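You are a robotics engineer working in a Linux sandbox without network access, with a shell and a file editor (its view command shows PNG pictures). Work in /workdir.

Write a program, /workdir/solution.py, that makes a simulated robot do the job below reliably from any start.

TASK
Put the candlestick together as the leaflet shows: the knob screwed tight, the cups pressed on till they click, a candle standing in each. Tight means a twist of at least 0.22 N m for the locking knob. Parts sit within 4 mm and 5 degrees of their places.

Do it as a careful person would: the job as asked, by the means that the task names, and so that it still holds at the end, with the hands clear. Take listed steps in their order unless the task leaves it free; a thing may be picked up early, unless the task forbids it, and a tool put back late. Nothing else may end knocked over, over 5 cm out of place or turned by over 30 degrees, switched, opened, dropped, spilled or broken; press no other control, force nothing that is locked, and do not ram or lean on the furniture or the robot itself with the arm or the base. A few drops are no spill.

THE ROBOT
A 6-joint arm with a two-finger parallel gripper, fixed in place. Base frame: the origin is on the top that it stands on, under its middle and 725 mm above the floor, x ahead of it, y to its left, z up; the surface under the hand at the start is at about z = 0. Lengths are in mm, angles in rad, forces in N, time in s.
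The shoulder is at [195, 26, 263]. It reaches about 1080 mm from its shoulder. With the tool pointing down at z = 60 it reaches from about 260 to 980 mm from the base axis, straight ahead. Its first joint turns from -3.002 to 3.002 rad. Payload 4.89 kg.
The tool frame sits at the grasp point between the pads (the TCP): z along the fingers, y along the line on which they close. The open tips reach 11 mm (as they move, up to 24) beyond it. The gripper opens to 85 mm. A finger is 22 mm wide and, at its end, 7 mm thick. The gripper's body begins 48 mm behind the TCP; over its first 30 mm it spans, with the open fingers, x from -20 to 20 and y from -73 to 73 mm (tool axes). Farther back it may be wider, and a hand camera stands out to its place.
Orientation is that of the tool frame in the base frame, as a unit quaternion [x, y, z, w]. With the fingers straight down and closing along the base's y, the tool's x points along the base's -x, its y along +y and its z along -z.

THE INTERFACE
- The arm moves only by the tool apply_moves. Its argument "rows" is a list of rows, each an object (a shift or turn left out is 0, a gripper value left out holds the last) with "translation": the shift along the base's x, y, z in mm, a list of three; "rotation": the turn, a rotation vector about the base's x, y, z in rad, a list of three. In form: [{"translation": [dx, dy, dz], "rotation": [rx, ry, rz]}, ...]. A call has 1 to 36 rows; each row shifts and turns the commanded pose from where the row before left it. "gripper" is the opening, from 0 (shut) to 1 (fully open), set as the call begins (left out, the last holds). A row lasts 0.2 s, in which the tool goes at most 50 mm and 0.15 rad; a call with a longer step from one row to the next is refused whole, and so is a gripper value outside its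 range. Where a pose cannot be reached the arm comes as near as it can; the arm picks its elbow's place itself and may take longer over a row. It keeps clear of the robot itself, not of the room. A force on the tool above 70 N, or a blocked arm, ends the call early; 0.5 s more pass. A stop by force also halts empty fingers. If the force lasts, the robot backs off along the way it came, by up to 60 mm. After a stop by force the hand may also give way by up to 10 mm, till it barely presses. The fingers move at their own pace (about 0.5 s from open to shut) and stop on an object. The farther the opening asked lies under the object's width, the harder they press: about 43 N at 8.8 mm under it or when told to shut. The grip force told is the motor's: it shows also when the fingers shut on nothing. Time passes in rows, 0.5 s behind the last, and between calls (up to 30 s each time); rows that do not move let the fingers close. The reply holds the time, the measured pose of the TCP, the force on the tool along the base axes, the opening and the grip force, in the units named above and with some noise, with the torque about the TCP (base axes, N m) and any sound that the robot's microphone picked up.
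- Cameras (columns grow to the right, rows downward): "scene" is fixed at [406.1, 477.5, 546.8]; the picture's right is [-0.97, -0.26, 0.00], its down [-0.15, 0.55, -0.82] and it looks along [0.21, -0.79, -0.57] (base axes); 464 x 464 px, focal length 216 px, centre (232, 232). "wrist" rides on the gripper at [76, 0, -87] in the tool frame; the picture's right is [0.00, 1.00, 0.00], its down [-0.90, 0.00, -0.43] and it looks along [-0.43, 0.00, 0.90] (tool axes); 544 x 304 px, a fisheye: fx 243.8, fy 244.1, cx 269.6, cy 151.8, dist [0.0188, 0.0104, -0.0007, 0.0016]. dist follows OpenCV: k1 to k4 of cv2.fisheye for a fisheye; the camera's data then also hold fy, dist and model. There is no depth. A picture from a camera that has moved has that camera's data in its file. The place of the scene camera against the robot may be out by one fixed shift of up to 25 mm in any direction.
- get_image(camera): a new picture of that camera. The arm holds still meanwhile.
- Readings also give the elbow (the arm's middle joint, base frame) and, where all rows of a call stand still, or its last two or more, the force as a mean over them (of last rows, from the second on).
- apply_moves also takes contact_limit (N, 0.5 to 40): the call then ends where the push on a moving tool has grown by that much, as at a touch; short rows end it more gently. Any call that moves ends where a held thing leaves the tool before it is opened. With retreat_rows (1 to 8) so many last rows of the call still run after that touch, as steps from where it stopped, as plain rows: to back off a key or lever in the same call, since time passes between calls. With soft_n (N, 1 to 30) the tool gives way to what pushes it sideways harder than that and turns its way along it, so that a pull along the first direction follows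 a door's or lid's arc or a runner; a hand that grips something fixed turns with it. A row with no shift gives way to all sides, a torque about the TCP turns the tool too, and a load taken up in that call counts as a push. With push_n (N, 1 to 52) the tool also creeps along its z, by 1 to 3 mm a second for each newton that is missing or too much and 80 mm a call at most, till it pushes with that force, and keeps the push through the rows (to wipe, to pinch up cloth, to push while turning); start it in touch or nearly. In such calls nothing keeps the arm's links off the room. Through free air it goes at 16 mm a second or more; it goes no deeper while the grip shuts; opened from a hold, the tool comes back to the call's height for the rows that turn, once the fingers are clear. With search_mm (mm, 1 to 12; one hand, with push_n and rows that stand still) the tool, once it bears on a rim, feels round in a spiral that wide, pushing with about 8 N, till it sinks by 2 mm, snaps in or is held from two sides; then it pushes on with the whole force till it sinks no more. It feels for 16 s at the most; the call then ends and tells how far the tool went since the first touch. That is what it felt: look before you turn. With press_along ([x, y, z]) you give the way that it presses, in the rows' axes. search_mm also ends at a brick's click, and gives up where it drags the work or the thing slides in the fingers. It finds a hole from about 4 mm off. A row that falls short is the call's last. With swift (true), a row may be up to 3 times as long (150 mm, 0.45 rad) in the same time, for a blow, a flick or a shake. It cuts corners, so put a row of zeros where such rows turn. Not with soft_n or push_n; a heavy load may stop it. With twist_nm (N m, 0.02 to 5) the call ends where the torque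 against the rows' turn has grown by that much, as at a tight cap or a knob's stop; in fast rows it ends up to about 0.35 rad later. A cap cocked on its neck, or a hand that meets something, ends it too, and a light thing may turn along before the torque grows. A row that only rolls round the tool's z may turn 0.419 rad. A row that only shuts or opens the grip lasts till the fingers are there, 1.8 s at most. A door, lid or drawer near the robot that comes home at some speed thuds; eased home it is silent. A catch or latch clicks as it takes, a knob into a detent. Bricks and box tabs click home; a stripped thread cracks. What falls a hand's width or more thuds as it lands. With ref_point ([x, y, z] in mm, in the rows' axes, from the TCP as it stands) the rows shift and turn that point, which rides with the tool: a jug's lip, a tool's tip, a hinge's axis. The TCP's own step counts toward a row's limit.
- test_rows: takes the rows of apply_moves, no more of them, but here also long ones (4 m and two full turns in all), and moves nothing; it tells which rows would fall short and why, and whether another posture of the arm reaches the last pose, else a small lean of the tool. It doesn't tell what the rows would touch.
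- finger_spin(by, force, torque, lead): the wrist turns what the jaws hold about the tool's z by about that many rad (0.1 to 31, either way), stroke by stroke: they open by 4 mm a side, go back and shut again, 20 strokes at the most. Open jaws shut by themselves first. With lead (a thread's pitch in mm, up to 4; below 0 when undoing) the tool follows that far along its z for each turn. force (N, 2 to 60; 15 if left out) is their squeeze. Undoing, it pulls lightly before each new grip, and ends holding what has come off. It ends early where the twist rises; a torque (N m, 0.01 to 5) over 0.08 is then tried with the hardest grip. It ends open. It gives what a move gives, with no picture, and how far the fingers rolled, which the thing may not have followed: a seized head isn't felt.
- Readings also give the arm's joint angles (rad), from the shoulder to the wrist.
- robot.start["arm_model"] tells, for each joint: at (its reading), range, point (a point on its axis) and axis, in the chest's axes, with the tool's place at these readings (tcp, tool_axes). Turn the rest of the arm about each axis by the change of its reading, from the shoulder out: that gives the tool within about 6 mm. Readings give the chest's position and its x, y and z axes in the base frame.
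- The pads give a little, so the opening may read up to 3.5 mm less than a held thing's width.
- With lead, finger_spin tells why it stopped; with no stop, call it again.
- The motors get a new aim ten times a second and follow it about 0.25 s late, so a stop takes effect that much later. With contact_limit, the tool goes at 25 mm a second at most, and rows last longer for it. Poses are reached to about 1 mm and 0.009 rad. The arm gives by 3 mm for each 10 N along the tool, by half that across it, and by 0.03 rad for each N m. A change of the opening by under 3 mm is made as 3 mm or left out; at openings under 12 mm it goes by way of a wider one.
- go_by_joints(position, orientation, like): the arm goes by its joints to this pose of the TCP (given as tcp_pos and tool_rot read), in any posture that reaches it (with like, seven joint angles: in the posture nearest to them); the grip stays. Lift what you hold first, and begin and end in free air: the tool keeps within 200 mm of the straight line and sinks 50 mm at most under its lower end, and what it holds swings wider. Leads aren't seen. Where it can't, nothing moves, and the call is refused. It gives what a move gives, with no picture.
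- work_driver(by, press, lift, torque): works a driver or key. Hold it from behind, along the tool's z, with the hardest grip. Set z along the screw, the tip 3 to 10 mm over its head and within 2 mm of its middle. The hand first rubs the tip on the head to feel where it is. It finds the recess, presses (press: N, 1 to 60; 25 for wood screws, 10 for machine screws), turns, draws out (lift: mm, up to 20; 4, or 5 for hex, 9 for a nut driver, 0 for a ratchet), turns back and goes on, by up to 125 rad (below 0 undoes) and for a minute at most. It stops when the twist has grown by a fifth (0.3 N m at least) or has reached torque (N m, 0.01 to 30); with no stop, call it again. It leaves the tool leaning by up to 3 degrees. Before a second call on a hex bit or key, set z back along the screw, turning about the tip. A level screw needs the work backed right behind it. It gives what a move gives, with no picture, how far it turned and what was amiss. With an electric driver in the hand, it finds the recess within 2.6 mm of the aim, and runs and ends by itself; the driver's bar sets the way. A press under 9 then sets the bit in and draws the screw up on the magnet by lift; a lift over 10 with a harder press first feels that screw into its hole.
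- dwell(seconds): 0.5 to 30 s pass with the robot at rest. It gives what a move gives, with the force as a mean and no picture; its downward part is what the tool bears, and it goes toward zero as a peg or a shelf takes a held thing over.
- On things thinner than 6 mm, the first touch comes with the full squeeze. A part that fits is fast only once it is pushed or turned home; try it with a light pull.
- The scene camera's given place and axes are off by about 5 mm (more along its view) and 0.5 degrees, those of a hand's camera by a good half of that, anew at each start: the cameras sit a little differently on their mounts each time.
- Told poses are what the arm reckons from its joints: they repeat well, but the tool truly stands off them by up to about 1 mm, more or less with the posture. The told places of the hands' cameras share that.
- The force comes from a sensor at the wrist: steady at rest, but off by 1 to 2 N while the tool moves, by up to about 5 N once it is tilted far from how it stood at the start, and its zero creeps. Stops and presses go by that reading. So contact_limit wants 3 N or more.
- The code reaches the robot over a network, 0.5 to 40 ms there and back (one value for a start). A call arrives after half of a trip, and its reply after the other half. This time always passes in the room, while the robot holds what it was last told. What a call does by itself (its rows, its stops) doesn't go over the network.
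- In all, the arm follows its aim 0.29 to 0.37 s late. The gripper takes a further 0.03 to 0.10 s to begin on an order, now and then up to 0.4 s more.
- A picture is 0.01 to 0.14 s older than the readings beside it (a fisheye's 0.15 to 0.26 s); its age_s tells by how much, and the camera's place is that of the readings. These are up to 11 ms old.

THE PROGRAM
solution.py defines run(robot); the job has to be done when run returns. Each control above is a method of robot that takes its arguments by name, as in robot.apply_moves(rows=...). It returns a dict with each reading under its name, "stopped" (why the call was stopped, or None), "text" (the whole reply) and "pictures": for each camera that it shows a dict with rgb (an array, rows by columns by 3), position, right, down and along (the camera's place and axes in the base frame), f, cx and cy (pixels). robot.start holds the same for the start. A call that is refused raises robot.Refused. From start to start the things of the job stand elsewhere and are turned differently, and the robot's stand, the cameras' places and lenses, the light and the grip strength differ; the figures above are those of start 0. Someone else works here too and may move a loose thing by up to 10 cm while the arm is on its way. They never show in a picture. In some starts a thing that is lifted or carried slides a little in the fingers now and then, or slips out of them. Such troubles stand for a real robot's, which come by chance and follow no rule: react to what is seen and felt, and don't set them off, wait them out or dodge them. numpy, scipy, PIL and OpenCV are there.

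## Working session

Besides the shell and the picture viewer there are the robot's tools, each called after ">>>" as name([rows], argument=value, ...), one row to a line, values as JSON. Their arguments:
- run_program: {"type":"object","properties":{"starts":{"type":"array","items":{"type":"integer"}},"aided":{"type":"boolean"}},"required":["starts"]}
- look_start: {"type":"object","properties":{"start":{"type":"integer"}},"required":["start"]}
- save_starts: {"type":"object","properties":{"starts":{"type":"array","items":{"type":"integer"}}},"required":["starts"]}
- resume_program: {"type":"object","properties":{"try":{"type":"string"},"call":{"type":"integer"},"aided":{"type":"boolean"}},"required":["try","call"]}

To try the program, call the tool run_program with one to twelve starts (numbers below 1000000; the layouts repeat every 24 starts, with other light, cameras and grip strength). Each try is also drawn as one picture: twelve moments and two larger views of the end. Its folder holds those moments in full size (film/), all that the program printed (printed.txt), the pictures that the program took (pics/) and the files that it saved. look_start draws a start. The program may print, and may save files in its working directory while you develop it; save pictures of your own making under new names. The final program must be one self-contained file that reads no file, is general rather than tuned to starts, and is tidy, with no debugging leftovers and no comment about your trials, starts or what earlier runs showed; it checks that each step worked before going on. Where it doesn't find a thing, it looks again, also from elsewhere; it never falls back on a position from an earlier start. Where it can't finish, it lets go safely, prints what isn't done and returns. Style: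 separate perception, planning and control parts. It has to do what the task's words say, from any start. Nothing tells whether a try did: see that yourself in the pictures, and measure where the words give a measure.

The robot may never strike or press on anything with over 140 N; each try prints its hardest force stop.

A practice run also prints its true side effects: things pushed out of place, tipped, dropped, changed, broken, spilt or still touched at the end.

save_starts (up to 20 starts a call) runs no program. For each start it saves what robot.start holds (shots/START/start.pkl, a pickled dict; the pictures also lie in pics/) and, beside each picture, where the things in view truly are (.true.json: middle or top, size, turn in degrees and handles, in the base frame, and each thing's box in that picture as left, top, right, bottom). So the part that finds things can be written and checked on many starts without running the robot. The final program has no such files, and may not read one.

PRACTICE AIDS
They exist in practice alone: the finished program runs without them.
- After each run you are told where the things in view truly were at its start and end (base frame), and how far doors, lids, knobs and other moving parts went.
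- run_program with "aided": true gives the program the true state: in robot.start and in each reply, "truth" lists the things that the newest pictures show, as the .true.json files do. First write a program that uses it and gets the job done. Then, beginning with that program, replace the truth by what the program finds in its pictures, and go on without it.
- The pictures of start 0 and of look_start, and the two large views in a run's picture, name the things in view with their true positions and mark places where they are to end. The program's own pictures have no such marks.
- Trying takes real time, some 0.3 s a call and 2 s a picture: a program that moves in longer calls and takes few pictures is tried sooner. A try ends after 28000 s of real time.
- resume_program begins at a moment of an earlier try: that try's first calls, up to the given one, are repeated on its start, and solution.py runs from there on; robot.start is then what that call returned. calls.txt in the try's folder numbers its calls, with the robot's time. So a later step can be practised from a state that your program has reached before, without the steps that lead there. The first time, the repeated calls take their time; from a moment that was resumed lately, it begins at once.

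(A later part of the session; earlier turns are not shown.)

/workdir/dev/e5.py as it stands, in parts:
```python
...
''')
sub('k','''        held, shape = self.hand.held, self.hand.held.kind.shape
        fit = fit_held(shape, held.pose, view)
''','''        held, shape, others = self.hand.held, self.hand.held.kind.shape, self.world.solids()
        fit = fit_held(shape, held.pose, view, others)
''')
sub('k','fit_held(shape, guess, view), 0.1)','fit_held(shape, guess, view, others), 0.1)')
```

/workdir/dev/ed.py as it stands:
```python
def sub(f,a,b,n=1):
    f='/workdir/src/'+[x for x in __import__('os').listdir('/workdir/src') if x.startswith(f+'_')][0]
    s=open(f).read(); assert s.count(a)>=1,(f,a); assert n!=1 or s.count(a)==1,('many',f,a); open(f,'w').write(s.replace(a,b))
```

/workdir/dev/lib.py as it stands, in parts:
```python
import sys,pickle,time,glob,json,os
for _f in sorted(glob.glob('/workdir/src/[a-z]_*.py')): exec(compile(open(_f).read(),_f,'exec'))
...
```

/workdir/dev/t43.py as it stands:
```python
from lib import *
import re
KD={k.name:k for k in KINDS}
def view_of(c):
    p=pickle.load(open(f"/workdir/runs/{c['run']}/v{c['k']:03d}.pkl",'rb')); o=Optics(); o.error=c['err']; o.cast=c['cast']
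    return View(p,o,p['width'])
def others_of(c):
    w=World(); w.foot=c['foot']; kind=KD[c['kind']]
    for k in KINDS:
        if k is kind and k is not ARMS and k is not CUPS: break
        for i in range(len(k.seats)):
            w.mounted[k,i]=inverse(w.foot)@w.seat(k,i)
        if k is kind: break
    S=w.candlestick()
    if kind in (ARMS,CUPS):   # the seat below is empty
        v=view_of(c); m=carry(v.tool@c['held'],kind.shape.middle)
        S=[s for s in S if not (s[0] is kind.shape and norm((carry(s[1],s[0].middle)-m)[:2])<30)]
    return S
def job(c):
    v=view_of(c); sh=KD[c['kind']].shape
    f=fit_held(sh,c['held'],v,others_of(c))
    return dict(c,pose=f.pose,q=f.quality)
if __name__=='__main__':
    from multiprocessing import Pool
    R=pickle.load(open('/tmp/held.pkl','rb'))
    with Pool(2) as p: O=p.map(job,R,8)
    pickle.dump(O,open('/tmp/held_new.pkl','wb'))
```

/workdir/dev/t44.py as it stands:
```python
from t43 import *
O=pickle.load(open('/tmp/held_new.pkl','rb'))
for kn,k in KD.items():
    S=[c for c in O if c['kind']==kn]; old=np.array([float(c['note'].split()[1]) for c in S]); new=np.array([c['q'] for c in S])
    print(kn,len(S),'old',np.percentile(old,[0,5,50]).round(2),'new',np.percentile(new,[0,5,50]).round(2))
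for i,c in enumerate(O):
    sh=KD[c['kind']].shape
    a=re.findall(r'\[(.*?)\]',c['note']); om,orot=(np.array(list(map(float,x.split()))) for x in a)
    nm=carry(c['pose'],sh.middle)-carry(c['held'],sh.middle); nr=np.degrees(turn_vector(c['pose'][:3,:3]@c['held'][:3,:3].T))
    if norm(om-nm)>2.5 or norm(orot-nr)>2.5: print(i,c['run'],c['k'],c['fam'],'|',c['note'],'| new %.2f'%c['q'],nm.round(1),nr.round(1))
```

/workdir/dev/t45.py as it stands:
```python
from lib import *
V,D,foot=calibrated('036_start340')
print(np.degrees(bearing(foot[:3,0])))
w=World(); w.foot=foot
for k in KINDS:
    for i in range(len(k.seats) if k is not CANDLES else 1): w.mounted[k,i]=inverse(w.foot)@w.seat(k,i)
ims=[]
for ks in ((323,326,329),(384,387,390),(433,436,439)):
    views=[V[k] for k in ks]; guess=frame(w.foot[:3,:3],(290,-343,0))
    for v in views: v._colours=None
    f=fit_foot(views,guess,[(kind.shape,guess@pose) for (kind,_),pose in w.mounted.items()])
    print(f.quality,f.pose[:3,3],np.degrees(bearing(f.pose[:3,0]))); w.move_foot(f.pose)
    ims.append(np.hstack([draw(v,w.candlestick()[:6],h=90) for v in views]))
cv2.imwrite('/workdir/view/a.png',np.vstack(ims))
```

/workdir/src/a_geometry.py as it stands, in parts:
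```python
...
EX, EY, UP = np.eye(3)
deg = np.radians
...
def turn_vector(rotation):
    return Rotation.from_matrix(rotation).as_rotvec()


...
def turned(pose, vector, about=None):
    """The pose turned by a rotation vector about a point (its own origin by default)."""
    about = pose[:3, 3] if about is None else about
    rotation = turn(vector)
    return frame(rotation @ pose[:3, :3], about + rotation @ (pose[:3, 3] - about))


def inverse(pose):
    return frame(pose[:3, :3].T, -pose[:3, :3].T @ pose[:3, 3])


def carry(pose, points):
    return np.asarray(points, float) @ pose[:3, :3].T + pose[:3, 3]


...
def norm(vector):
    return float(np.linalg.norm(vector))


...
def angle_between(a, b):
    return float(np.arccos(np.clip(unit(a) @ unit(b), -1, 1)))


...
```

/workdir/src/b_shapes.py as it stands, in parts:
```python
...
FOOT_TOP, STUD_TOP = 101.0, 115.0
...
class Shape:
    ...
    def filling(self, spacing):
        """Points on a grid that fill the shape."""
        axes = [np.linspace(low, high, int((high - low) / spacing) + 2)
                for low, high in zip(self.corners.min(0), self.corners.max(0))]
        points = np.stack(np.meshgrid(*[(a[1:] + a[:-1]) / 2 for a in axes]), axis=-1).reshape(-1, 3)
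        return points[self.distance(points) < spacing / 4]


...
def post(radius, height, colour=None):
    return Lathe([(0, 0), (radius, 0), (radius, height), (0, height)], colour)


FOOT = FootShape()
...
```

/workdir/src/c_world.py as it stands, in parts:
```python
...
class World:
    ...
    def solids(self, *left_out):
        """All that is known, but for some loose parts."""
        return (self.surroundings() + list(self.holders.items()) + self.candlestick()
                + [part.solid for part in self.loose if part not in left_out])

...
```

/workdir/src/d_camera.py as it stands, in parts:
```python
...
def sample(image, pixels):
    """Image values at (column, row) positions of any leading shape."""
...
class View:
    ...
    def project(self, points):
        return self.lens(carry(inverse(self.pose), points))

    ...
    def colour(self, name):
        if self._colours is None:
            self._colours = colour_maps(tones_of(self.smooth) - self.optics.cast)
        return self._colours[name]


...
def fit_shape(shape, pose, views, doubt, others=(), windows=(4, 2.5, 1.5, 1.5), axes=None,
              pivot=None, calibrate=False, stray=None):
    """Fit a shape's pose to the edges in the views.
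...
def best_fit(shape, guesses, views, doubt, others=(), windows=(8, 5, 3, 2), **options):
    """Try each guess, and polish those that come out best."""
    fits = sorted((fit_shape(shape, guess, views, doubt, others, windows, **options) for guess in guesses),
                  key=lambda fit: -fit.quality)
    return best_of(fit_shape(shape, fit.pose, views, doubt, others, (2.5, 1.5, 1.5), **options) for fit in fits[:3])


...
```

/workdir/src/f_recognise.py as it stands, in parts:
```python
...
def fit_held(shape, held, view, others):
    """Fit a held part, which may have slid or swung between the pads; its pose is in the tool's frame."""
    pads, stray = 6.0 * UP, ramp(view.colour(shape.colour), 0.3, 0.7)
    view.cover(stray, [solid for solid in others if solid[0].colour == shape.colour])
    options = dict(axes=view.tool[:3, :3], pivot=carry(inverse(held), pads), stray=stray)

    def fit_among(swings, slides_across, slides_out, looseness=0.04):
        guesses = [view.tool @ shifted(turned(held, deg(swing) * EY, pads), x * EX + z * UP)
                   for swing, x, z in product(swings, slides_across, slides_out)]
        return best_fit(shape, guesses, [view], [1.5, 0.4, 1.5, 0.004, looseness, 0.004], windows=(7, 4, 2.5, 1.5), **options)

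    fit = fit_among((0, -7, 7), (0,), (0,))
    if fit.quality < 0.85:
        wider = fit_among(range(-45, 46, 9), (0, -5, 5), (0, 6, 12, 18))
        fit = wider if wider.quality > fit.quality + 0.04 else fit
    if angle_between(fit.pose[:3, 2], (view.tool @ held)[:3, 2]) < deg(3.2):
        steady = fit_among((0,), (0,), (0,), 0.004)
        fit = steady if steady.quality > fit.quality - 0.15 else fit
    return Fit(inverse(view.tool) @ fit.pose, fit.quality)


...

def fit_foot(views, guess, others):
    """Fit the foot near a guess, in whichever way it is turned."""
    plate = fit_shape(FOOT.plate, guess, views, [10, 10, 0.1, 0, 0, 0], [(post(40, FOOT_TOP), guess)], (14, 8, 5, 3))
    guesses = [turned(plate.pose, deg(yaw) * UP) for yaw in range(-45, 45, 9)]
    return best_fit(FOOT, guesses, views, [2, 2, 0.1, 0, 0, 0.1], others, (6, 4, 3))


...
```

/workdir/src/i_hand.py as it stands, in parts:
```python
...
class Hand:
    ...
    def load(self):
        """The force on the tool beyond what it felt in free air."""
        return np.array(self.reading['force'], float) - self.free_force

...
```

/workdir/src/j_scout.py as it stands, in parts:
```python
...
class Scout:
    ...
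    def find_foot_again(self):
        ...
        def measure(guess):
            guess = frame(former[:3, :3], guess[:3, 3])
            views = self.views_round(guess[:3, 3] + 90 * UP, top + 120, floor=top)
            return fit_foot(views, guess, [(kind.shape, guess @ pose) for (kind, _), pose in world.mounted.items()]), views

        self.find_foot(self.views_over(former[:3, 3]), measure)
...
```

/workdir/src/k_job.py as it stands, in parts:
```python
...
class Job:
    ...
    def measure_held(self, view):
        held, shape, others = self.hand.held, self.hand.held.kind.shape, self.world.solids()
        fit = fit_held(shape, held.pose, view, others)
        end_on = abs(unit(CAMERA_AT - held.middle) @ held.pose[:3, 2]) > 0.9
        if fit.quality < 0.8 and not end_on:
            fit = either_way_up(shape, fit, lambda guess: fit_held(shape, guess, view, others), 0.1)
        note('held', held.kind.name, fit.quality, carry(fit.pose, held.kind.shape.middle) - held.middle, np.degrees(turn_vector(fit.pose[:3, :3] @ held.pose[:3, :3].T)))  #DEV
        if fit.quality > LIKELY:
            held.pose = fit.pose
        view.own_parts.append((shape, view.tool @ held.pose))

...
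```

View /workdir/view/a.png

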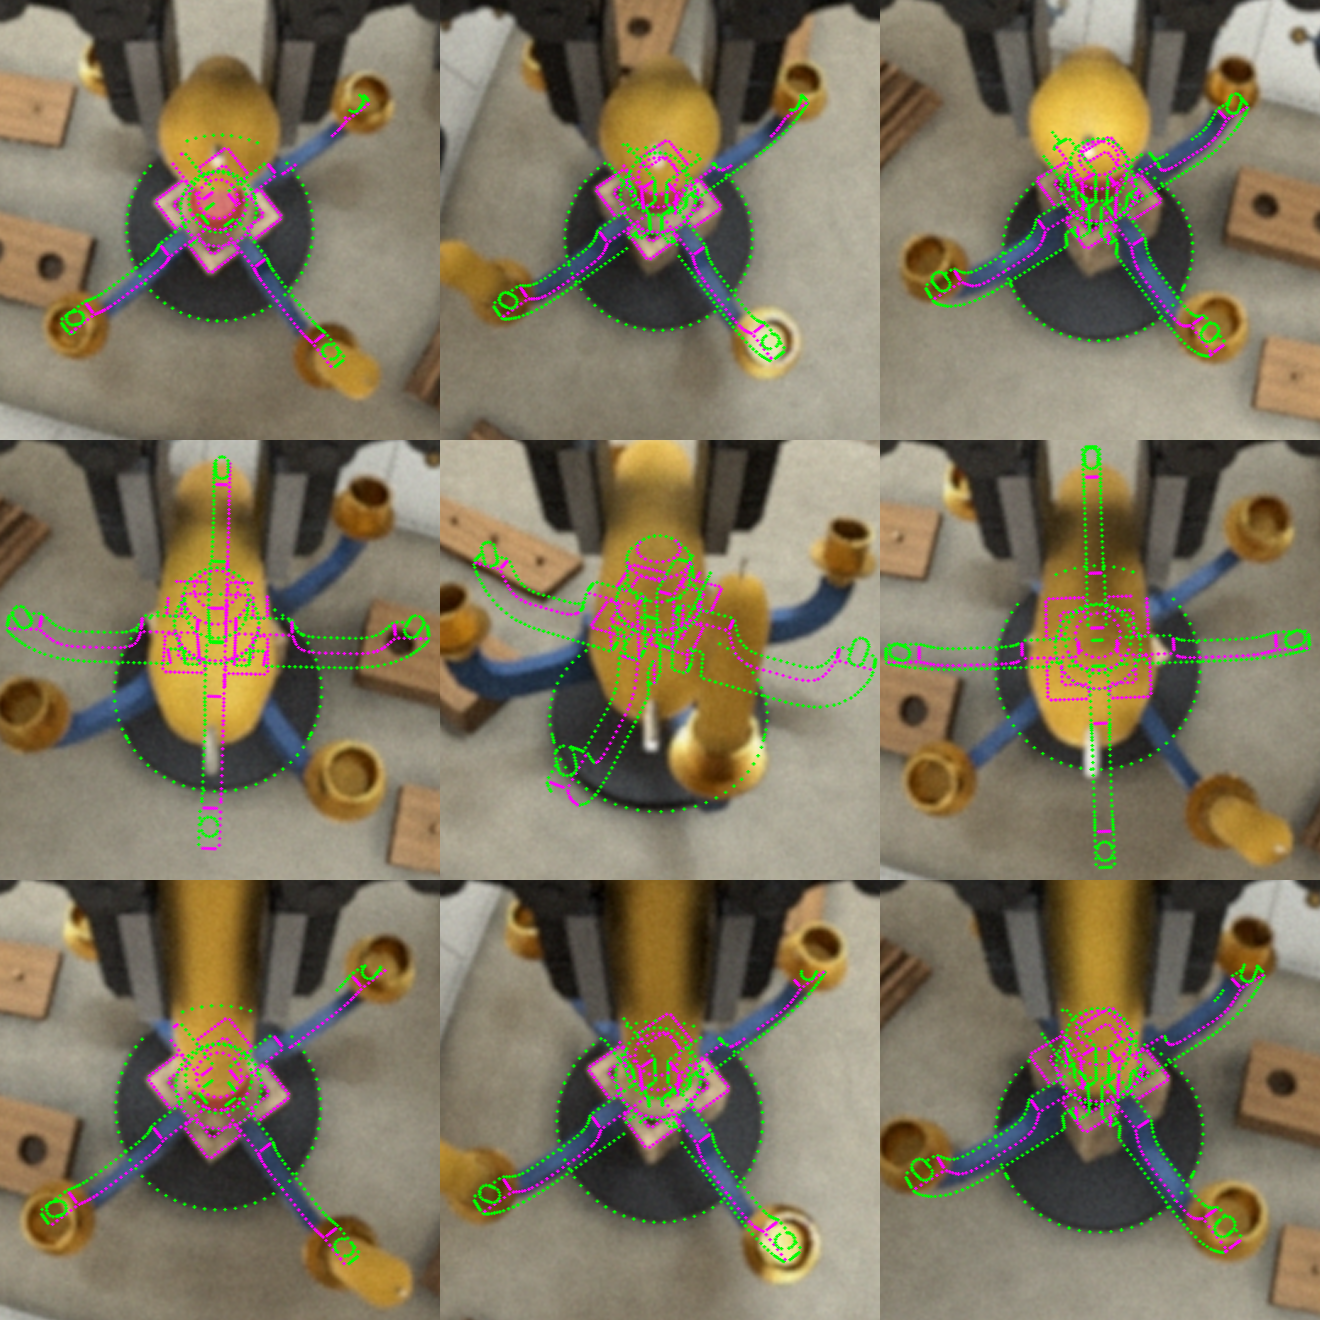

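```bash
cd /workdir/dev; cp ../bak/src_g/d_camera.py ../bak/src_g/f_recognise.py ../src/; cat > e6.py <<'E'
from ed import sub
sub('k','''        held, shape, others = self.hand.held, self.hand.held.kind.shape, self.world.solids()
        fit = fit_held(shape, held.pose, view, others)
''','''        held, shape = self.hand.held, self.hand.held.kind.shape
        fit = fit_held(shape, held.pose, view)
''')
sub('k','fit_held(shape, guess, view, others), 0.1)','fit_held(shape, guess, view), 0.1)')
sub('f','''    if angle_between(fit.pose[:3, 2], (view.tool @ held)[:3, 2]) < deg(3.2):
        steady = fit_among((0,), (0,), (0,), 0.004)
''','''    if not shape.period or angle_between(fit.pose[:3, 2], (view.tool @ held)[:3, 2]) < deg(3.2):
        across, _, out = carry(inverse(view.tool) @ fit.pose, options['pivot']) - pads
        steady = fit_among((0,), {0, round(across)}, {0, round(out)}, 0.004)      # a swing takes clear evidence
''')
sub('f','''def fit_foot(views, guess, others):
    """Fit the foot near a guess, in whichever way it is turned."""
    plate = fit_shape(FOOT.plate, guess, views, [10, 10, 0.1, 0, 0, 0], [(post(40, FOOT_TOP), guess)], (14, 8, 5, 3))
    guesses = [turned(plate.pose, deg(yaw) * UP) for yaw in range(-45, 45, 9)]
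    return best_fit(FOOT, guesses, views, [2, 2, 0.1, 0, 0, 0.1], others, (6, 4, 3))
''','''def fit_foot(views, guess, mounted):
    """Fit the foot near a guess, in whichever way it is turned; the mounted solids, in its frame, tell which."""
    plate = fit_shape(FOOT.plate, guess, views, [10, 10, 0.1, 0, 0, 0], [(post(40, FOOT_TOP), guess)], (14, 8, 5, 3))

    def agreement(yaw):
        foot = turned(plate.pose, deg(yaw) * UP)
        return sum(sample(view.colour(shape.colour), view.project(carry(foot @ pose, shape.filling(6)))).mean()
                   for view, (shape, pose) in product(views, mounted)) - abs(yaw) / 200

    yaws = [max(range(-180, 180, 2), key=agreement)] if mounted else range(-45, 45, 9)
    guesses = [turned(plate.pose, deg(yaw) * UP) for yaw in yaws]
    others = [(shape, guesses[0] @ pose) for shape, pose in mounted]
    return best_fit(FOOT, guesses, views, [2, 2, 0.1, 0, 0, 0.02 if mounted else 0.1], others, (6, 4, 3))
''')
sub('j','''            return fit_foot(views, guess, [(kind.shape, guess @ pose) for (kind, _), pose in world.mounted.items()]), views
''','''            return fit_foot(views, guess, [(kind.shape, pose) for (kind, _), pose in world.mounted.items()]), views
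''')
E
python3 e6.py; sed -i 's/fit_foot(views,guess,\[(kind.shape,guess@pose)/fit_foot(views,guess,[(kind.shape,pose)/' t45.py; sed -i 's/^import sys/import sys/; s/    print(f.quality/    print(time.time()%1000,f.quality/' t45.py; python3 t45.py
python3 - <<'E'
import re
s=open('t43.py').read()
s=s.replace("fit_held(sh,c['held'],v,others_of(c))","fit_held(sh,c['held'],v)").replace("R=pickle.load(open('/tmp/held.pkl','rb'))","R=[c for c in pickle.load(open('/tmp/held.pkl','rb')) if c['kind']!='arm' and c['run'] not in ('031_start311','032_start337')]")
open('t43.py','w').write(s)
s=open('t44.py').read().replace("    print(kn,len(S)","    if S: print(kn,len(S)")
s+='''
print('changed poses now:')
for i,c in enumerate(O):
    sh=KD[c['kind']].shape
    nm=carry(c['pose'],sh.middle)-carry(c['held'],sh.middle); nr=np.degrees(turn_vector(c['pose'][:3,:3]@c['held'][:3,:3].T))
    if norm(nm)>3.5 or norm(nr)>2.5: print(i,c['run'],c['k'],c['fam'],c['kind'],'%.2f'%c['q'],nm.round(1),nr.round(1))
'''
open('t44.py','w').write(s)
E
time OMP_NUM_THREADS=1 python3 t43.py; python3 t44.py | cut -c1-200
```

```text
15.273363239525237
898.6018209457397 0.7610062893081762 [ 292.54 -342.34   -0.17] 51.067965838595306
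899.1849405765533 0.4178082191780822 [ 292.68 -342.73   -0.05] 51.62455400183817
899.7686357498169 0.7558386411889597 [ 292.55 -342.38   -0.16] 51.0683030631514
knob 65 old [0.42 0.61 0.77] new [0.35 0.51 0.77]
cup 234 old [0.51 0.62 0.78] new [0.51 0.62 0.77]
candle 187 old [0.5  0.73 0.87] new [0.52 0.74 0.87]
25 026_start223 201 0 20 0 None 19.80 | candle 0.84 [-3.3 -0.0 3.8] [0.0 3.4 -0.0] | new 0.80 [-0.4 -0.1 -0. ] [-0.1  0.  -0. ]
83 028_start240 206 0 10 20 None 26.90 | cup 0.81 [-1.6 0.0 0.1] [0.0 -4.2 -0.0] | new 0.58 [-1.2 -0.   2.1] [ 0.  -0.2 -0. ]
196 029_start282 494 0 0 50 None 19.80 | candle 0.55 [3.8 -0.0 -6.0] [0.0 4.9 -0.0] | new 0.52 [ 4.6 -0.  -6.5] [ 0.   0.1 -0. ]
229 030_start272 396 0 5 50 None 26.90 | cup 0.75 [0.1 -0.1 -1.2] [0.0 -4.7 -0.0] | new 0.58 [-1.2 -0.2  1.4] [ 0.1  0.  -0.1]
231 030_start272 426 0 10 -20 None 26.90 | cup 0.73 [2.2 0.1 -3.5] [0.0 -3.8 0.0] | new 0.58 [ 1.3  0.2 -1.1] [-0.   0.1 -0. ]
283 031_start287 197 0 11 80 None 32.30 | knob 0.43 [-2.2 -0.1 4.9] [0.0 9.2 -0.0] | new 0.35 [1.2 0.1 1.1] [-0.1 -0.3  0.3]
304 031_start305 545 0 10 -50 None 26.90 | cup 0.83 [0.2 0.2 -1.0] [0.0 5.1 0.0] | new 0.77 [ 0.4  0.2 -4.4] [0. 0. 0.]
323 031_start308 1033 0 20 0 None 19.80 | candle 0.80 [3.8 -0.1 1.0] [-0.1 -5.6 0.0] | new 0.73 [ 0.8 -0.1 -1.3] [-0.1  0.1  0. ]
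339 031_start319 645 0 10 50 None 26.90 | cup 0.65 [-0.4 -0.2 -0.7] [0.0 -3.5 0.0] | new 0.54 [-0.1 -0.3  0.3] [ 0.  -0.1 -0. ]
343 031_start319 704 0 20 0 None 19.80 | candle 0.85 [-3.2 0.1 3.8] [0.1 3.3 -0.0] | new 0.83 [ 0.7 -0.  -0.2] [-0.1  0.1 -0. ]
374 032_start346 311 0 20 -30 None 19.80 | candle 0.69 [6.8 0.7 2.2] [78.0 -152.4 40.8] | new 0.56 [ 0.5 -0.   0.1] [0. 0. 0.]
375 032_start346 330 0 20 -30 None 19.80 | candle 0.60 [3.8 0.2 2.8] [-0.0 6.8 -0.0] | new 0.61 [ 1.9  0.1 -0.7] [-0.  0. -0.]
411 036_start340 285 0 20 0 None 19.80 | candle 0.85 [-0.3 -0.0 12.3] [0.0 -6.0 0.0] | new 0.76 [-4.1 -0.1 12.2] [-0.1 -0.2  0. ]
428 036_start363 156 0 10 0 None 26.90 | cup 0.86 [-1.9 0.0 0.6] [0.0 -2.3 -0.0] | new 0.79 [ 0.2 -0.  -1.1] [ 0.1 -0.   0. ]
435 036_start363 287 0 20 0 None 19.80 | candle 0.78 [1.2 0.0 1.0] [0.1 4.0 0.0] | new 0.81 [ 1.  -0.1 -0.2] [0.3 0.  0. ]
changed poses now:
14 026_start221 215 0 10 40 None 26.90 cup 0.76 [ 2.9 -0.1  4.8] [ 0.1 -0.2 -0.1]
33 026_start228 231 0 10 0 None 26.90 cup 0.74 [0.  0.  7.5] [ 0.  -0.1 -0. ]
43 026_start231 172 0 10 10 None 26.90 cup 0.62 [-4.  -0.2  3.6] [-0. -0.  0.]
53 026_start232 205 0 10 0 None 26.90 cup 0.72 [-1.3  0.   4. ] [-0. -0.  0.]
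90 028_start241 166 0 10 0 None 26.90 cup 0.88 [-1.4  0.2  0.1] [-0.  -2.6  0. ]
108 028_start244 107 0 11 0 None 32.30 knob 0.69 [-0.5  0.  19. ] [ 0.  -0.1 -0. ]
122 028_start246 217 0 5 50 None 26.90 cup 0.73 [-0.5  0.1  0.4] [-0.1 -4.9  0. ]
123 028_start246 233 0 10 0 None 26.90 cup 0.77 [0.5 0.  4.1] [ 0.  -0.1  0. ]
144 028_start250 260 0 10 50 None 26.90 cup 0.73 [-0.7  0.   0.3] [ 0.   3.3 -0. ]
170 029_start277 171 0 10 0 None 26.90 cup 0.77 [-0.5 -0.   5.3] [ 0.1 -0.2  0. ]
172 029_start277 206 0 10 0 None 26.90 cup 0.77 [-1.2 -0.  14.9] [ 0.  -0.1  0. ]
180 029_start281 422 0 10 0 None 26.90 cup 0.89 [-0.5  0.1 -0.5] [ 0.  -2.6  0. ]
181 029_start281 437 0 10 0 None 26.90 cup 0.82 [ 0.7  0.  10.9] [-0.  0. -0.]
182 029_start281 457 0 10 0 None 26.90 cup 0.82 [ 0.3 -0.1 15.1] [0.1 0.1 0. ]
186 029_start281 627 0 0 -70 None 19.80 candle 0.69 [-2.9  0.2  3.1] [-0.1  0.2 -0.2]
196 029_start282 494 0 0 50 None 19.80 candle 0.52 [ 4.6 -0.  -6.5] [ 0.   0.1 -0. ]
203 029_start283 409 0 5 -80 None 26.90 cup 0.81 [ 5.3 -0.1 10.8] [-0.  33.2 -0. ]
205 029_start283 457 0 10 -10 None 26.90 cup 0.72 [-0.3 -0.   5.3] [ 0. -0.  0.]
230 030_start272 409 0 10 0 None 26.90 cup 0.86 [0.4 0.  4.7] [-0.  -0.2  0. ]
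275 030_start300 319 0 10 -30 None 26.90 cup 0.76 [-6.7 -0.  14.2] [-0.   6.3 -0. ]
294 031_start305 93 0 11 -20 None 32.30 knob 0.87 [-2.4  0.1  5.8] [-0.   0.3 -0. ]
302 031_start305 481 0 10 -50 None 26.90 cup 0.68 [2.1 0.1 9.6] [ 0.  26.2  0. ]
304 031_start305 545 0 10 -50 None 26.90 cup 0.77 [ 0.4  0.2 -4.4] [0. 0. 0.]
318 031_start308 937 0 10 -50 None 26.90 cup 0.81 [ 1.4 -0.1 -3.4] [ 0. -0.  0.]
358 032_start336 184 0 10 0 None 26.90 cup 0.86 [-1.1 -0.2 -0.2] [-0.1 -2.7 -0. ]
370 032_start346 251 0 10 -20 None 26.90 cup 0.81 [-1.5  0.1  4.8] [ 0.  -0.1  0. ]
380 032_start349 230 0 10 0 None 26.90 cup 0.80 [ 0.  -0.2  4.4] [-0.  -0.2 -0. ]
411 036_start340 285 0 20 0 None 19.80 candle 0.76 [-4.1 -0.1 12.2] [-0.1 -0.2  0. ]
real	6m27.142s
user	12m39.659s
sys	0m1.567s
```

```bash
cd /workdir && ls && wc -l src/*.py && cat dev/mk.sh && cat src/i_hand.py
```

```text
bak
dev
pics
runs
shots
solution.py
src
start0
view
   105 src/a_geometry.py
   276 src/b_shapes.py
   195 src/c_world.py
   263 src/d_camera.py
   109 src/e_chart.py
   192 src/f_recognise.py
    70 src/g_kin.py
   338 src/h_plan.py
   160 src/i_hand.py
   245 src/j_scout.py
   389 src/k_job.py
  2342 total
#!/bin/bash
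cd /workdir; cat src/[a-z]_*.py dev/harness.py "$@" > solution.py
# ======================================================================================
# Control: the hand
# ======================================================================================

STILL = {'translation': [0.0, 0.0, 0.0]}
FULL_OPENING, LOOKING_OPENING = 85.0, 14.0
MOST_KNOCKS = 3
GIVE = np.array([0.15, 0.15, 0.3])      # mm that the arm gives for each N


class Failure(Exception):
    """The job cannot go on."""


class Setback(Exception):
    """A step did not work, and may be tried again."""


class Hindered(Setback):
    """A move through what seemed free air fell short."""


class Lost(Setback):
    """A part has gone from the fingers or from its place, and has to be looked for."""

    def __init__(self, part, how):
        super().__init__(f'the {part.kind.name} {how}')
        self.part = part


def rows_through(poses, step=49.5, angle=0.148):
    """Rows that lead from the first pose through the others in straight lines."""
    rows = []
    for start, goal in zip(poses, poses[1:]):
        shift = goal[:3, 3] - start[:3, 3]
        vector = turn_vector(goal[:3, :3] @ start[:3, :3].T)
        count = int(max(1, np.ceil(norm(shift) / step), np.ceil(norm(vector) / angle)))
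        rows += [{'translation': (shift / count).tolist(), 'rotation': (vector / count).tolist()}] * count
    return rows


class Hand:
    """The robot's hand: moves to absolute poses, grips, feels, listens and takes pictures."""

    def __init__(self, robot, world):
        self.robot, self.world = robot, world
        self.reading = robot.start
        self.optics = Optics()
        self.settled = False
        self.held = None            # the held part, with its pose in the tool's frame
        self.held_width = 0.0
        self.free_force = np.zeros(3)
        self.clicked = False
        self.barred = []            # poses on the way to which the arm met something

    @property
    def pose(self):
        return frame(Rotation.from_quat(self.reading['tool_rot']).as_matrix(), self.reading['tcp_pos'])

    @property
    def width(self):
        return float(self.reading['grip_width'])

    @property
    def load(self):
        """The force on the tool beyond what it felt in free air."""
        return np.array(self.reading['force'], float) - self.free_force

    @property
    def twist(self):
        """The torque on the tool about the upright."""
        return float(self.reading['torque'][2])

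    def balls(self, opening=None):
        widths = {round(self.width), round(self.width if opening is None else opening)}
        return np.vstack([hand_balls(width) for width in widths] + ([part_balls(*self.held.solid)] if self.held else []))

    def call(self, name, **arguments):
        self.reading = getattr(self.robot, name)(**arguments)
        self.settled = False
        self.clicked |= bool(re.search(r'heard:.*(snap|click)', self.reading['text']))
        if self.held and (self.width < self.held_width - 6 or 'left the tool' in (self.reading['stopped'] or '')):
            part, self.held = Part(self.held.kind, self.pose @ self.held.pose, sure=False), None
            raise Lost(part, 'slipped out of the fingers')
        return self.reading['stopped']

    def run(self, rows, opening=None, **options):
        """Run rows; tells why they were cut short, if so."""
        if opening is not None:
            options['gripper'] = float(np.clip(opening / FULL_OPENING, 0, 1))
        for first in range(0, len(rows), 36):
            if self.call('apply_moves', rows=rows[first:first + 36], **options):
                return self.reading['stopped']
        self.settled = rows[-2:] == [STILL] * 2
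        return None

    def move(self, *goals, step=49.5, settle=0, opening=None):
        """Go through free air, by way of the poses."""
        stopped = self.run(rows_through([self.pose, *goals], step) + [STILL] * settle, opening)
        if stopped and self.held:
            self.run([STILL] * 2)
        if stopped or goals and norm(self.pose[:3, 3] - goals[-1][:3, 3]) > (5 if settle else 15):
            raise Hindered(f'a move fell short ({stopped})')

    def feel(self, *goals, limit, step=5.0):
        """Go gently by way of the poses, or until the push has grown by the limit."""
        return self.run(rows_through([self.pose, *goals], step), contact_limit=limit)

    def relieve(self):
        """Give way to what the tool presses on."""
        for _ in range(3):
            if norm(self.load) > 4:
                self.run([{'translation': (GIVE * self.load).tolist()}, STILL])

    def open_to(self, opening):
        self.held = None
        self.move(settle=2, opening=opening)

    def close_on(self, width):
        """Grip firmly; False if what is between the pads has another width."""
        self.move(settle=3, opening=max(width - 12, 0))
        return abs(self.width - width) < 0.1 * width + 1

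    def can_follow(self, poses):
        thinned = poses[:-6:len(poses) // 28 + 1] + poses[-6:]
        return not self.robot.test_rows(rows=rows_through([self.pose, *thinned], 1000, 3)).get('would fall short')

    def travel(self, ways, opening=None):
        """Go to the first pose of the first way that can be followed to its end; tells which."""
        balls = self.balls(opening)
        untried = [number for number, way in enumerate(ways) if not any(alike(way[0], pose, 60) for pose in self.barred)]
        for number in untried[:40]:
            first, *rest = ways[number]
            route = plan_route(self.world, self.pose, first, balls)
            if route and self.can_follow(route + rest):
                self.follow(route, opening)
                self.free_force = np.array(self.reading['force'], float)
                return number
            note('no way', number, route is not None)  #DEV
        raise Setback('there is no free way for the arm')

    def follow(self, route, opening):
        """Go along a route; if something is in the way, go back along it and keep off its goal from now on."""
        poses = line(self.pose, *route, step=48.0)
        try:
            self.move(*route, settle=2, opening=opening)
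        except Hindered:
            self.barred.append(route[-1])
            if len(self.barred) > MOST_KNOCKS:
                raise Failure('the arm keeps meeting things that it does not see') from None
            reached = np.argmin([norm((pose - self.pose) * [200, 200, 200, 1]) for pose in poses])
            self.move(*poses[:reached][::-1], step=25, settle=2)
            raise

    def look(self):
        if not self.settled:
            self.move(settle=2)
        return View(self.robot.get_image(camera='wrist')['pictures']['wrist'], self.optics, self.width)
```

```bash
cd /workdir && cat src/k_job.py
```

```text
# ======================================================================================
# Control: the job
# ======================================================================================

THREAD_PITCH = 1.25
TIGHT = 0.28            # N m, with some to spare over the 0.22 asked
STROKE = 2.65           # how far the wrist rolls to either side in screwing
PATIENCE = 36           # steps for each kind of part; one that fails counts twice


class Job:
    """Mounts the parts one by one, in the leaflet's order."""

    def __init__(self, robot):
        self.world = World()
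        self.hand = Hand(robot, self.world)
        self.scout = Scout(self.hand, self.world)
        self.failed_grips = []
        self.setbacks = 0           # how many steps in a row have failed
        self.missing = None         # a part that has to be looked for

    def run(self):
        self.persist(self.scout.survey, 'the table could not be surveyed')
        for kind in KINDS:
            self.mount_all(kind)
        self.persist(self.inspect, 'the candlestick could not be checked')
        self.mount_all(CANDLES)

    def attempt(self, step, *arguments):
        """Take a step, after coming clear of the last setback; False if it meets with a new one."""
        try:
            if self.setbacks:
                self.come_clear()
            step(*arguments)
            self.setbacks = 0
        except (Setback, self.hand.robot.Refused) as setback:
            print(f'Setback: {setback}.')
            note('SETBACK', setback)  #DEV
            self.setbacks += 1
            if isinstance(setback, Lost):
                self.missing = setback.part
        return not self.setbacks

    def persist(self, step, failure):
        if not any(self.attempt(step) for _ in range(3)):
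            raise Failure(failure)

    def come_clear(self):
        hand = self.hand
        hand.relieve()
        if not hand.held:
            hand.open_to(min(hand.width + 12, 55))
        if hand.pose[2, 3] < 200:
            hand.feel(backed(hand.pose, 0, 25 * bool(hand.held)), limit=15)
            hand.feel(backed(hand.pose, 50), limit=15)

    def mount_all(self, kind):
        patience = PATIENCE
        while self.world.free_seats(kind):
            if patience <= 0:
                raise Failure(f'too much went wrong with the {kind.name}s')
            patience -= 1 if self.attempt(self.advance, kind) else 2

    def advance(self, kind):
        """Do the next thing for this kind: search, or fetch a part and mount it or put it down better."""
        hand, loose = self.hand, self.world.loose_parts(kind)
        if self.missing:
            part, self.missing = self.missing, None
            self.search(part.kind, part.middle)
        elif not hand.held and not loose:
            self.search(kind)
        elif not hand.held:
            self.fetch(loose[0])
        elif self.setbacks % 3 == 2:
            self.put_down()
        if hand.held and not self.mount():
            self.put_down()

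    def search(self, kind, near=None):
        if not any(self.scout.search(kind, place) for place in (near, None, None)):
            raise Failure(f'no loose {kind.name} was found')

    def fetch(self, part):
        """Take a loose part in hand; if it is hemmed in, take a neighbour instead or shove it clear."""
        hand, world = self.hand, self.world
        if self.pick(part):
            return
        near = world.neighbours(part, 150)
        shoves = [] if near and plan_picks(world, part, hand.pose, near) else plan_shoves(world, part, hand.pose)
        note('hemmed in', len(near), len(shoves))  #DEV
        if shoves:
            self.shove(part, shoves)
        elif not any(self.pick(other) for other in near):
            world.forget(part)
            if world.loose_parts(part.kind):      # its turn comes again; if it is the last, the table is searched anew
                world.loose.append(Part(part.kind, part.pose, sure=False))
            raise Setback(f'there is no way to grip the {part.kind.name}')

    def shove(self, part, ways):
        hand = self.hand
        above, behind, through, _ = ways[hand.travel(ways, opening=0)]
        part.sure = False
        if not hand.feel(behind, limit=6):
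            hand.feel(through, limit=7)
            shift = (hand.pose[:3, 3] - behind[:3, 3]) * [1, 1, 0]
            part.pose = shifted(part.pose, unit(shift) * max(norm(shift) - RUN_UP, 0))
            note('shoved', shift)  #DEV
            hand.move(shifted(hand.pose, -4 * unit(shift)))
        hand.feel(backed(hand.pose, STANDOFF), limit=15)

    def pick(self, part):
        """Take a loose part in hand; False if there is no way to grip it."""
        hand, world, kind = self.hand, self.world, part.kind
        examined = False
        for _ in range(5):
            if not part.sure:
                examined = True
                if not self.scout.examine(part):
                    raise Lost(part, 'is not where it was')
            picks = [pick for pick in plan_picks(world, part, hand.pose) if not self.has_failed(pick.tool)]
            if not picks and examined:
                return False
            if not picks:
                part.sure = False
                continue
            pick = picks[hand.travel([pick.way for pick in picks], picks[0].grip.width + SPARE)]
            fit = fit_resting(kind, part.pose, [hand.look()], world.solids(part))
            moved = carry(fit.pose, kind.shape.middle) - part.middle
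            note('pick', kind.name, pick.grip.family, round(pick.cost), fit.quality, moved, part.middle)  #DEV
            if fit.quality < SURE and not (examined and fit.quality > 0.3):
                part.sure = False
                continue
            if fit.quality >= SURE:
                part.pose = fit.pose if kind.shape.period or tilt_of(part.pose) > 0.3 else shifted(part.pose, moved)
            if norm(moved) < 6 or fit.quality < SURE:
                self.grip(part, pick)
                return True
        raise Setback(f'the {kind.name} could not be seen well')

    def has_failed(self, tool):
        """Whether this very grip has failed twice, or grips at the same place four times."""
        near = [pose for pose in self.failed_grips if norm(pose[:3, 3] - tool[:3, 3]) < 10]
        return len(near) >= 4 or sum(alike(pose, tool, 10) for pose in near) >= 2

    def grip(self, part, pick):
        hand, tool = self.hand, part.pose @ pick.grip.pose
        self.failed_grips.append(tool)
        part.sure = False
        if abs(hand.width - pick.grip.width - SPARE) > 3:
            hand.open_to(pick.grip.width + SPARE)
        hand.feel(backed(tool, STANDOFF - 15), tool, limit=7)
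        note('at grip', hand.pose[:3, 3] - tool[:3, 3])  #DEV
        if norm(hand.pose[:3, 3] - tool[:3, 3]) > 3.5:
            raise Setback(f'the fingers met something on their way to the {part.kind.name}')
        if not hand.close_on(pick.grip.width):
            raise Setback(f'the grip on the {part.kind.name} is {hand.width:.0f} mm wide')
        self.failed_grips.pop()
        self.world.forget(part)
        held = inverse(pick.grip.pose)
        held[:3, 3] += (tool[:3, 3] - hand.pose[:3, 3]) @ tool[:3, :3] * [1, 0, 1]
        hand.held, hand.held_width = Part(part.kind, held), hand.width
        hand.move(backed(hand.pose, 0, pick.lift), backed(hand.pose, 40, pick.lift), step=16)

    def measure_held(self, view):
        held, shape = self.hand.held, self.hand.held.kind.shape
        fit = fit_held(shape, held.pose, view)
        end_on = abs(unit(CAMERA_AT - held.middle) @ held.pose[:3, 2]) > 0.9
        if fit.quality < 0.8 and not end_on:
            fit = either_way_up(shape, fit, lambda guess: fit_held(shape, guess, view), 0.1)
        note('held', held.kind.name, fit.quality, carry(fit.pose, held.kind.shape.middle) - held.middle, np.degrees(turn_vector(fit.pose[:3, :3] @ held.pose[:3, :3].T)))  #DEV
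        if fit.quality > LIKELY:
            held.pose = fit.pose
        view.own_parts.append((shape, view.tool @ held.pose))

    def measure_carrier(self, kind, index, view):
        """Measure what a part is to be mounted on; False if the whole candlestick may have moved."""
        world, place = self.world, (kind.carrier, index if kind.carrier else 0)
        shape, pose = world.placed(*place)
        fit = fit_in_place(shape, pose, [view], world.candlestick(place))
        note('carrier', index, fit.quality, (inverse(pose) @ fit.pose)[:3, 3], np.degrees(turn_vector(pose[:3, :3].T @ fit.pose[:3, :3])))  #DEV
        if fit.quality < LIKELY:
            return False
        if kind.carrier is None:
            world.foot = fit.pose
            return fit.quality > SURE
        former = world.seat(kind, index)
        world.mounted[place] = inverse(world.foot) @ fit.pose
        return fit.quality > SURE and alike(former, world.seat(kind, index), 4)

    def mount(self):
        """Mount the held part; False if that cannot be done in this grip."""
        hand, world, kind = self.hand, self.world, self.hand.held.kind
        foot_checked, tries = False, 0
        for _ in range(7):
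            placings = plan_mounts(world, kind, hand.held.pose, hand.held_width, hand.pose)
            if not placings or tries == 3:
                break
            placing = placings[hand.travel([placing.way for placing in placings])]
            view, planned = hand.look(), hand.held.pose
            self.measure_held(view)
            if not self.measure_carrier(kind, placing.index, view) and not foot_checked:
                foot_checked = True
                self.scout.find_foot_again()
                continue
            tool = aligned(placing.tool, hand.held.pose, world.seat(kind, placing.index), not kind.shape.period)
            if norm(tool[:3, 3] - placing.tool[:3, 3]) > 5 or angle_between(planned[:3, 2], hand.held.pose[:3, 2]) > deg(4):
                continue
            seat = world.seat(kind, placing.index)
            if self.insert(kind, tool, bearing(tool[:3, 0]) + deg(60) * tries) and self.fasten(kind, seat):
                self.release(kind, placing.index, seat)
                return True
            tries += 1
            hand.relieve()
            hand.move(backed(hand.pose, 0, tool[2, 3] + kind.hover - hand.pose[2, 3]), step=16)
        return False

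    def insert(self, kind, tool, heading):
        """Lower the held part onto its seat; if it meets the rim, try both ways along a heading. True if it is in."""
        hand = self.hand

        def height():
            return hand.pose[2, 3] - tool[2, 3]

        hand.clicked = False
        for aim in (shifted(tool, aside * level(heading)) for aside in (0, 2.2, -2.2)):
            hand.move(backed(aim, 0, kind.entry + 5), step=16, settle=1)
            touched = hand.feel(backed(aim, 0, -8), limit=5, step=4)
            note('insert', kind.name, height(), hand.pose[:2, 3] - tool[:2, 3], hand.load)  #DEV
            before = np.inf
            while kind.slack - 1.5 < height() < before - 1.5:
                before = height()
                hand.feel(backed(hand.pose, 0, -8 - before), limit=max(15 - hand.load[2], 5), step=2)
                note('pushed', height(), hand.pose[:2, 3] - tool[:2, 3], hand.load)  #DEV
                hand.relieve()
            if height() < kind.slack:
                return bool(touched) and height() > -7 and norm(hand.pose[:2, 3] - tool[:2, 3]) < 5
            hand.move(backed(hand.pose, 0, kind.entry + 5 - height()))
        return False

    def fasten(self, kind, seat):
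        """Make the inserted part fast; False if it is still loose in the fingers."""
        return self.screw(seat) if kind is KNOBS else self.press() if kind is CUPS else True

    def release(self, kind, index, seat):
        """Let go of a mounted part; one that only its weight holds is then looked at."""
        hand, world = self.hand, self.world
        world.mounted[kind, index] = inverse(world.foot) @ seat
        hand.open_to(hand.held_width + SPARE)
        hand.move(backed(hand.pose, STANDOFF), step=25, settle=2)
        if kind in (ARMS, CANDLES) and not self.scout.confirm(kind, index, [hand.look()]):
            raise Setback(f'the {kind.name} does not sit right')

    def press(self):
        """Press the cup down, harder each time, until it clicks; if it does not, try it with a light pull."""
        hand = self.hand
        for force in (25, 31, 37):
            hand.feel(backed(hand.pose, 0, -GIVE[2] * force - 6), limit=force, step=1.5)
            hand.relieve()
            if hand.clicked:
                return True
        holds = hand.feel(backed(hand.pose, 0, 7), limit=6, step=1.5)
        hand.relieve()
        return bool(holds)

    def screw(self, seat):
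        """Screw the knob on and tighten it; if it binds above its seat, take it off again."""
        hand, knob, width = self.hand, self.hand.held, self.hand.held_width
        seated = seat[2, 3] - (hand.pose @ knob.pose)[2, 3] + hand.pose[2, 3]
        tight = self.run_down(seated)
        note('knob', hand.pose[2, 3] - seated, tight)  #DEV
        if tight and abs(hand.pose[2, 3] - seated) < 4.5:
            return True
        hand.open_to(width + 12)
        for _ in range(3):
            if abs(hand.width - width) > 3:
                hand.call('finger_spin', by=-31, force=30, torque=3 * TIGHT, lead=-THREAD_PITCH)
        if abs(hand.width - width) > 3:
            self.world.loose.insert(0, Part(KNOBS, seat, sure=False))
            raise Setback('the knob did not go tight')
        hand.held = knob
        return False

    def run_down(self, seated):
        """Turn the inserted knob in strokes, gently near the tool's seated height; True once it is tight."""
        hand, lead = self.hand, THREAD_PITCH / (2 * np.pi)
        centre, height = (hand.pose @ hand.held.pose)[:3, 3], hand.pose[2, 3] - 2.4 * lead
        poses = [shifted(turned(hand.pose, -angle * UP, centre), -(lead * angle + min(angle, 1.0)) * UP)
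                 for angle in np.arange(0, 2.5, 0.14)]
        resisted = hand.run(rows_through(poses), twist_nm=0.12)
        for _ in range(14):
            if not self.grip_back(np.r_[centre[:2], height]):
                return False
            if not resisted:
                count = 13 if height > seated + 3.5 else 36
                pace = 2 * STROKE / count
                resisted = hand.run([{'translation': [0, 0, -pace * lead], 'rotation': [0, 0, -pace]}] * count, twist_nm=0.1)
            elif self.tighten():
                return True
            else:
                resisted = False
            height -= lead * (Posture(hand.pose).roll + STROKE)
        return False

    def grip_back(self, place):
        """Let go of the knob, roll the wrist back and grip again; False if the knob is not between the pads."""
        hand = self.hand
        hand.open_to(hand.held_width + 12)
        back = Posture(hand.pose).roll + STROKE
        hand.run(rows_through([turned(hand.pose, share * back * UP) for share in (0, 0.5, 1)], angle=0.41))
        hand.move(frame(pointing_down(facing(place) + STROKE), place))
        return hand.close_on(hand.held_width)

    def tighten(self):
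        """Turn the knob by small steps, bearing down so that the foot stays; True once three steps took the twist."""
        hand, firm_steps = self.hand, 0
        hand.run(rows_through([hand.pose, backed(hand.pose, -15 * GIVE[2])], step=1.6))
        for _ in range(20):
            hand.run([{'rotation': [0, 0, -0.04]}, STILL])
            firm_steps += hand.twist > TIGHT
            note('twist', hand.twist, hand.load)  #DEV
            if firm_steps == 3:
                return True
        return False

    def put_down(self):
        """Set the held part on the table, upright if possible, to grip it anew."""
        hand, world, kind = self.hand, self.world, self.hand.held.kind
        places = free_places(world)
        for _ in range(3):
            planned = hand.held.pose
            placings = plan_put_downs(world, kind, planned, hand.held_width, hand.pose, places, np.inf)
            placings = promising_first(world, kind, planned, placings)
            if not placings:
                raise Setback(f'there is no place to put the {kind.name} down')
            placing = placings[hand.travel([placing.way for placing in placings])]
            self.measure_held(hand.look())
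            if angle_between(planned[:3, 2], hand.held.pose[:3, 2]) < deg(5):
                break
        target = placing.tool @ planned
        tool = aligned(placing.tool, hand.held.pose, target, not kind.shape.period)
        hand.move(backed(tool, 0, 14), step=20, settle=1)
        hand.feel(backed(tool, 0, -12), limit=4, step=2)
        note('put down', kind.name, np.degrees(tilt_of(target)), hand.pose[:3, 3] - tool[:3, 3])  #DEV
        hand.open_to(hand.held_width + SPARE)
        world.loose.insert(0, Part(kind, levelled(kind.shape, target), sure=tilt_of(target) < 0.1))
        hand.move(backed(hand.pose, STANDOFF), step=20)

    def inspect(self):
        """Look at the finished candlestick; a candle that does not stand in its cup counts as loose again."""
        world = self.world
        views = self.scout.views_round(world.foot[:3, 3] + 130 * UP, 330, floor=225)
        for index in range(len(CANDLES.seats)):
            if (CANDLES, index) in world.mounted:
                self.scout.confirm(CANDLES, index, views)

    def let_go(self):
        """Lower the held part straight down until it rests on something, and leave it there."""
        hand = self.hand
        hand.feel(backed(hand.pose, 0, -hand.pose[2, 3]), limit=5)
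        hand.open_to(hand.held_width + SPARE)
        hand.feel(backed(hand.pose, STANDOFF), limit=15)

    def withdraw(self):
        hand = self.hand
        poses = [backed(hand.pose, 0, max(height - hand.pose[2, 3], 0)) for height in (330, 260)]
        hand.travel([[within_reach(self.world, pose)] for pose in poses])

    def finish(self):
        """Set down anything that is still held, and take the hand up and clear."""
        for step in (self.put_down, self.put_down, self.let_go):
            if self.hand.held:
                self.attempt(step)
        self.persist(self.withdraw, 'the hand could not be taken clear')

    def left_to_do(self):
        return [f'{len(self.world.free_seats(kind))} {kind.name}(s)' for kind in KINDS if self.world.free_seats(kind)]


def run(robot):
    robot = spy(robot)  #DEV
    job = Job(robot)
    for step in (job.run, job.finish):
        try:
            step()
        except Exception as error:      # whatever it is, the hand should still let go and come clear
            print(f'Stopped: {error}.')
            import traceback; traceback.print_exc()  #DEV
    left = job.left_to_do()
    print(f'Not mounted: {", ".join(left)}.' if left else 'The candlestick is put together.')
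```

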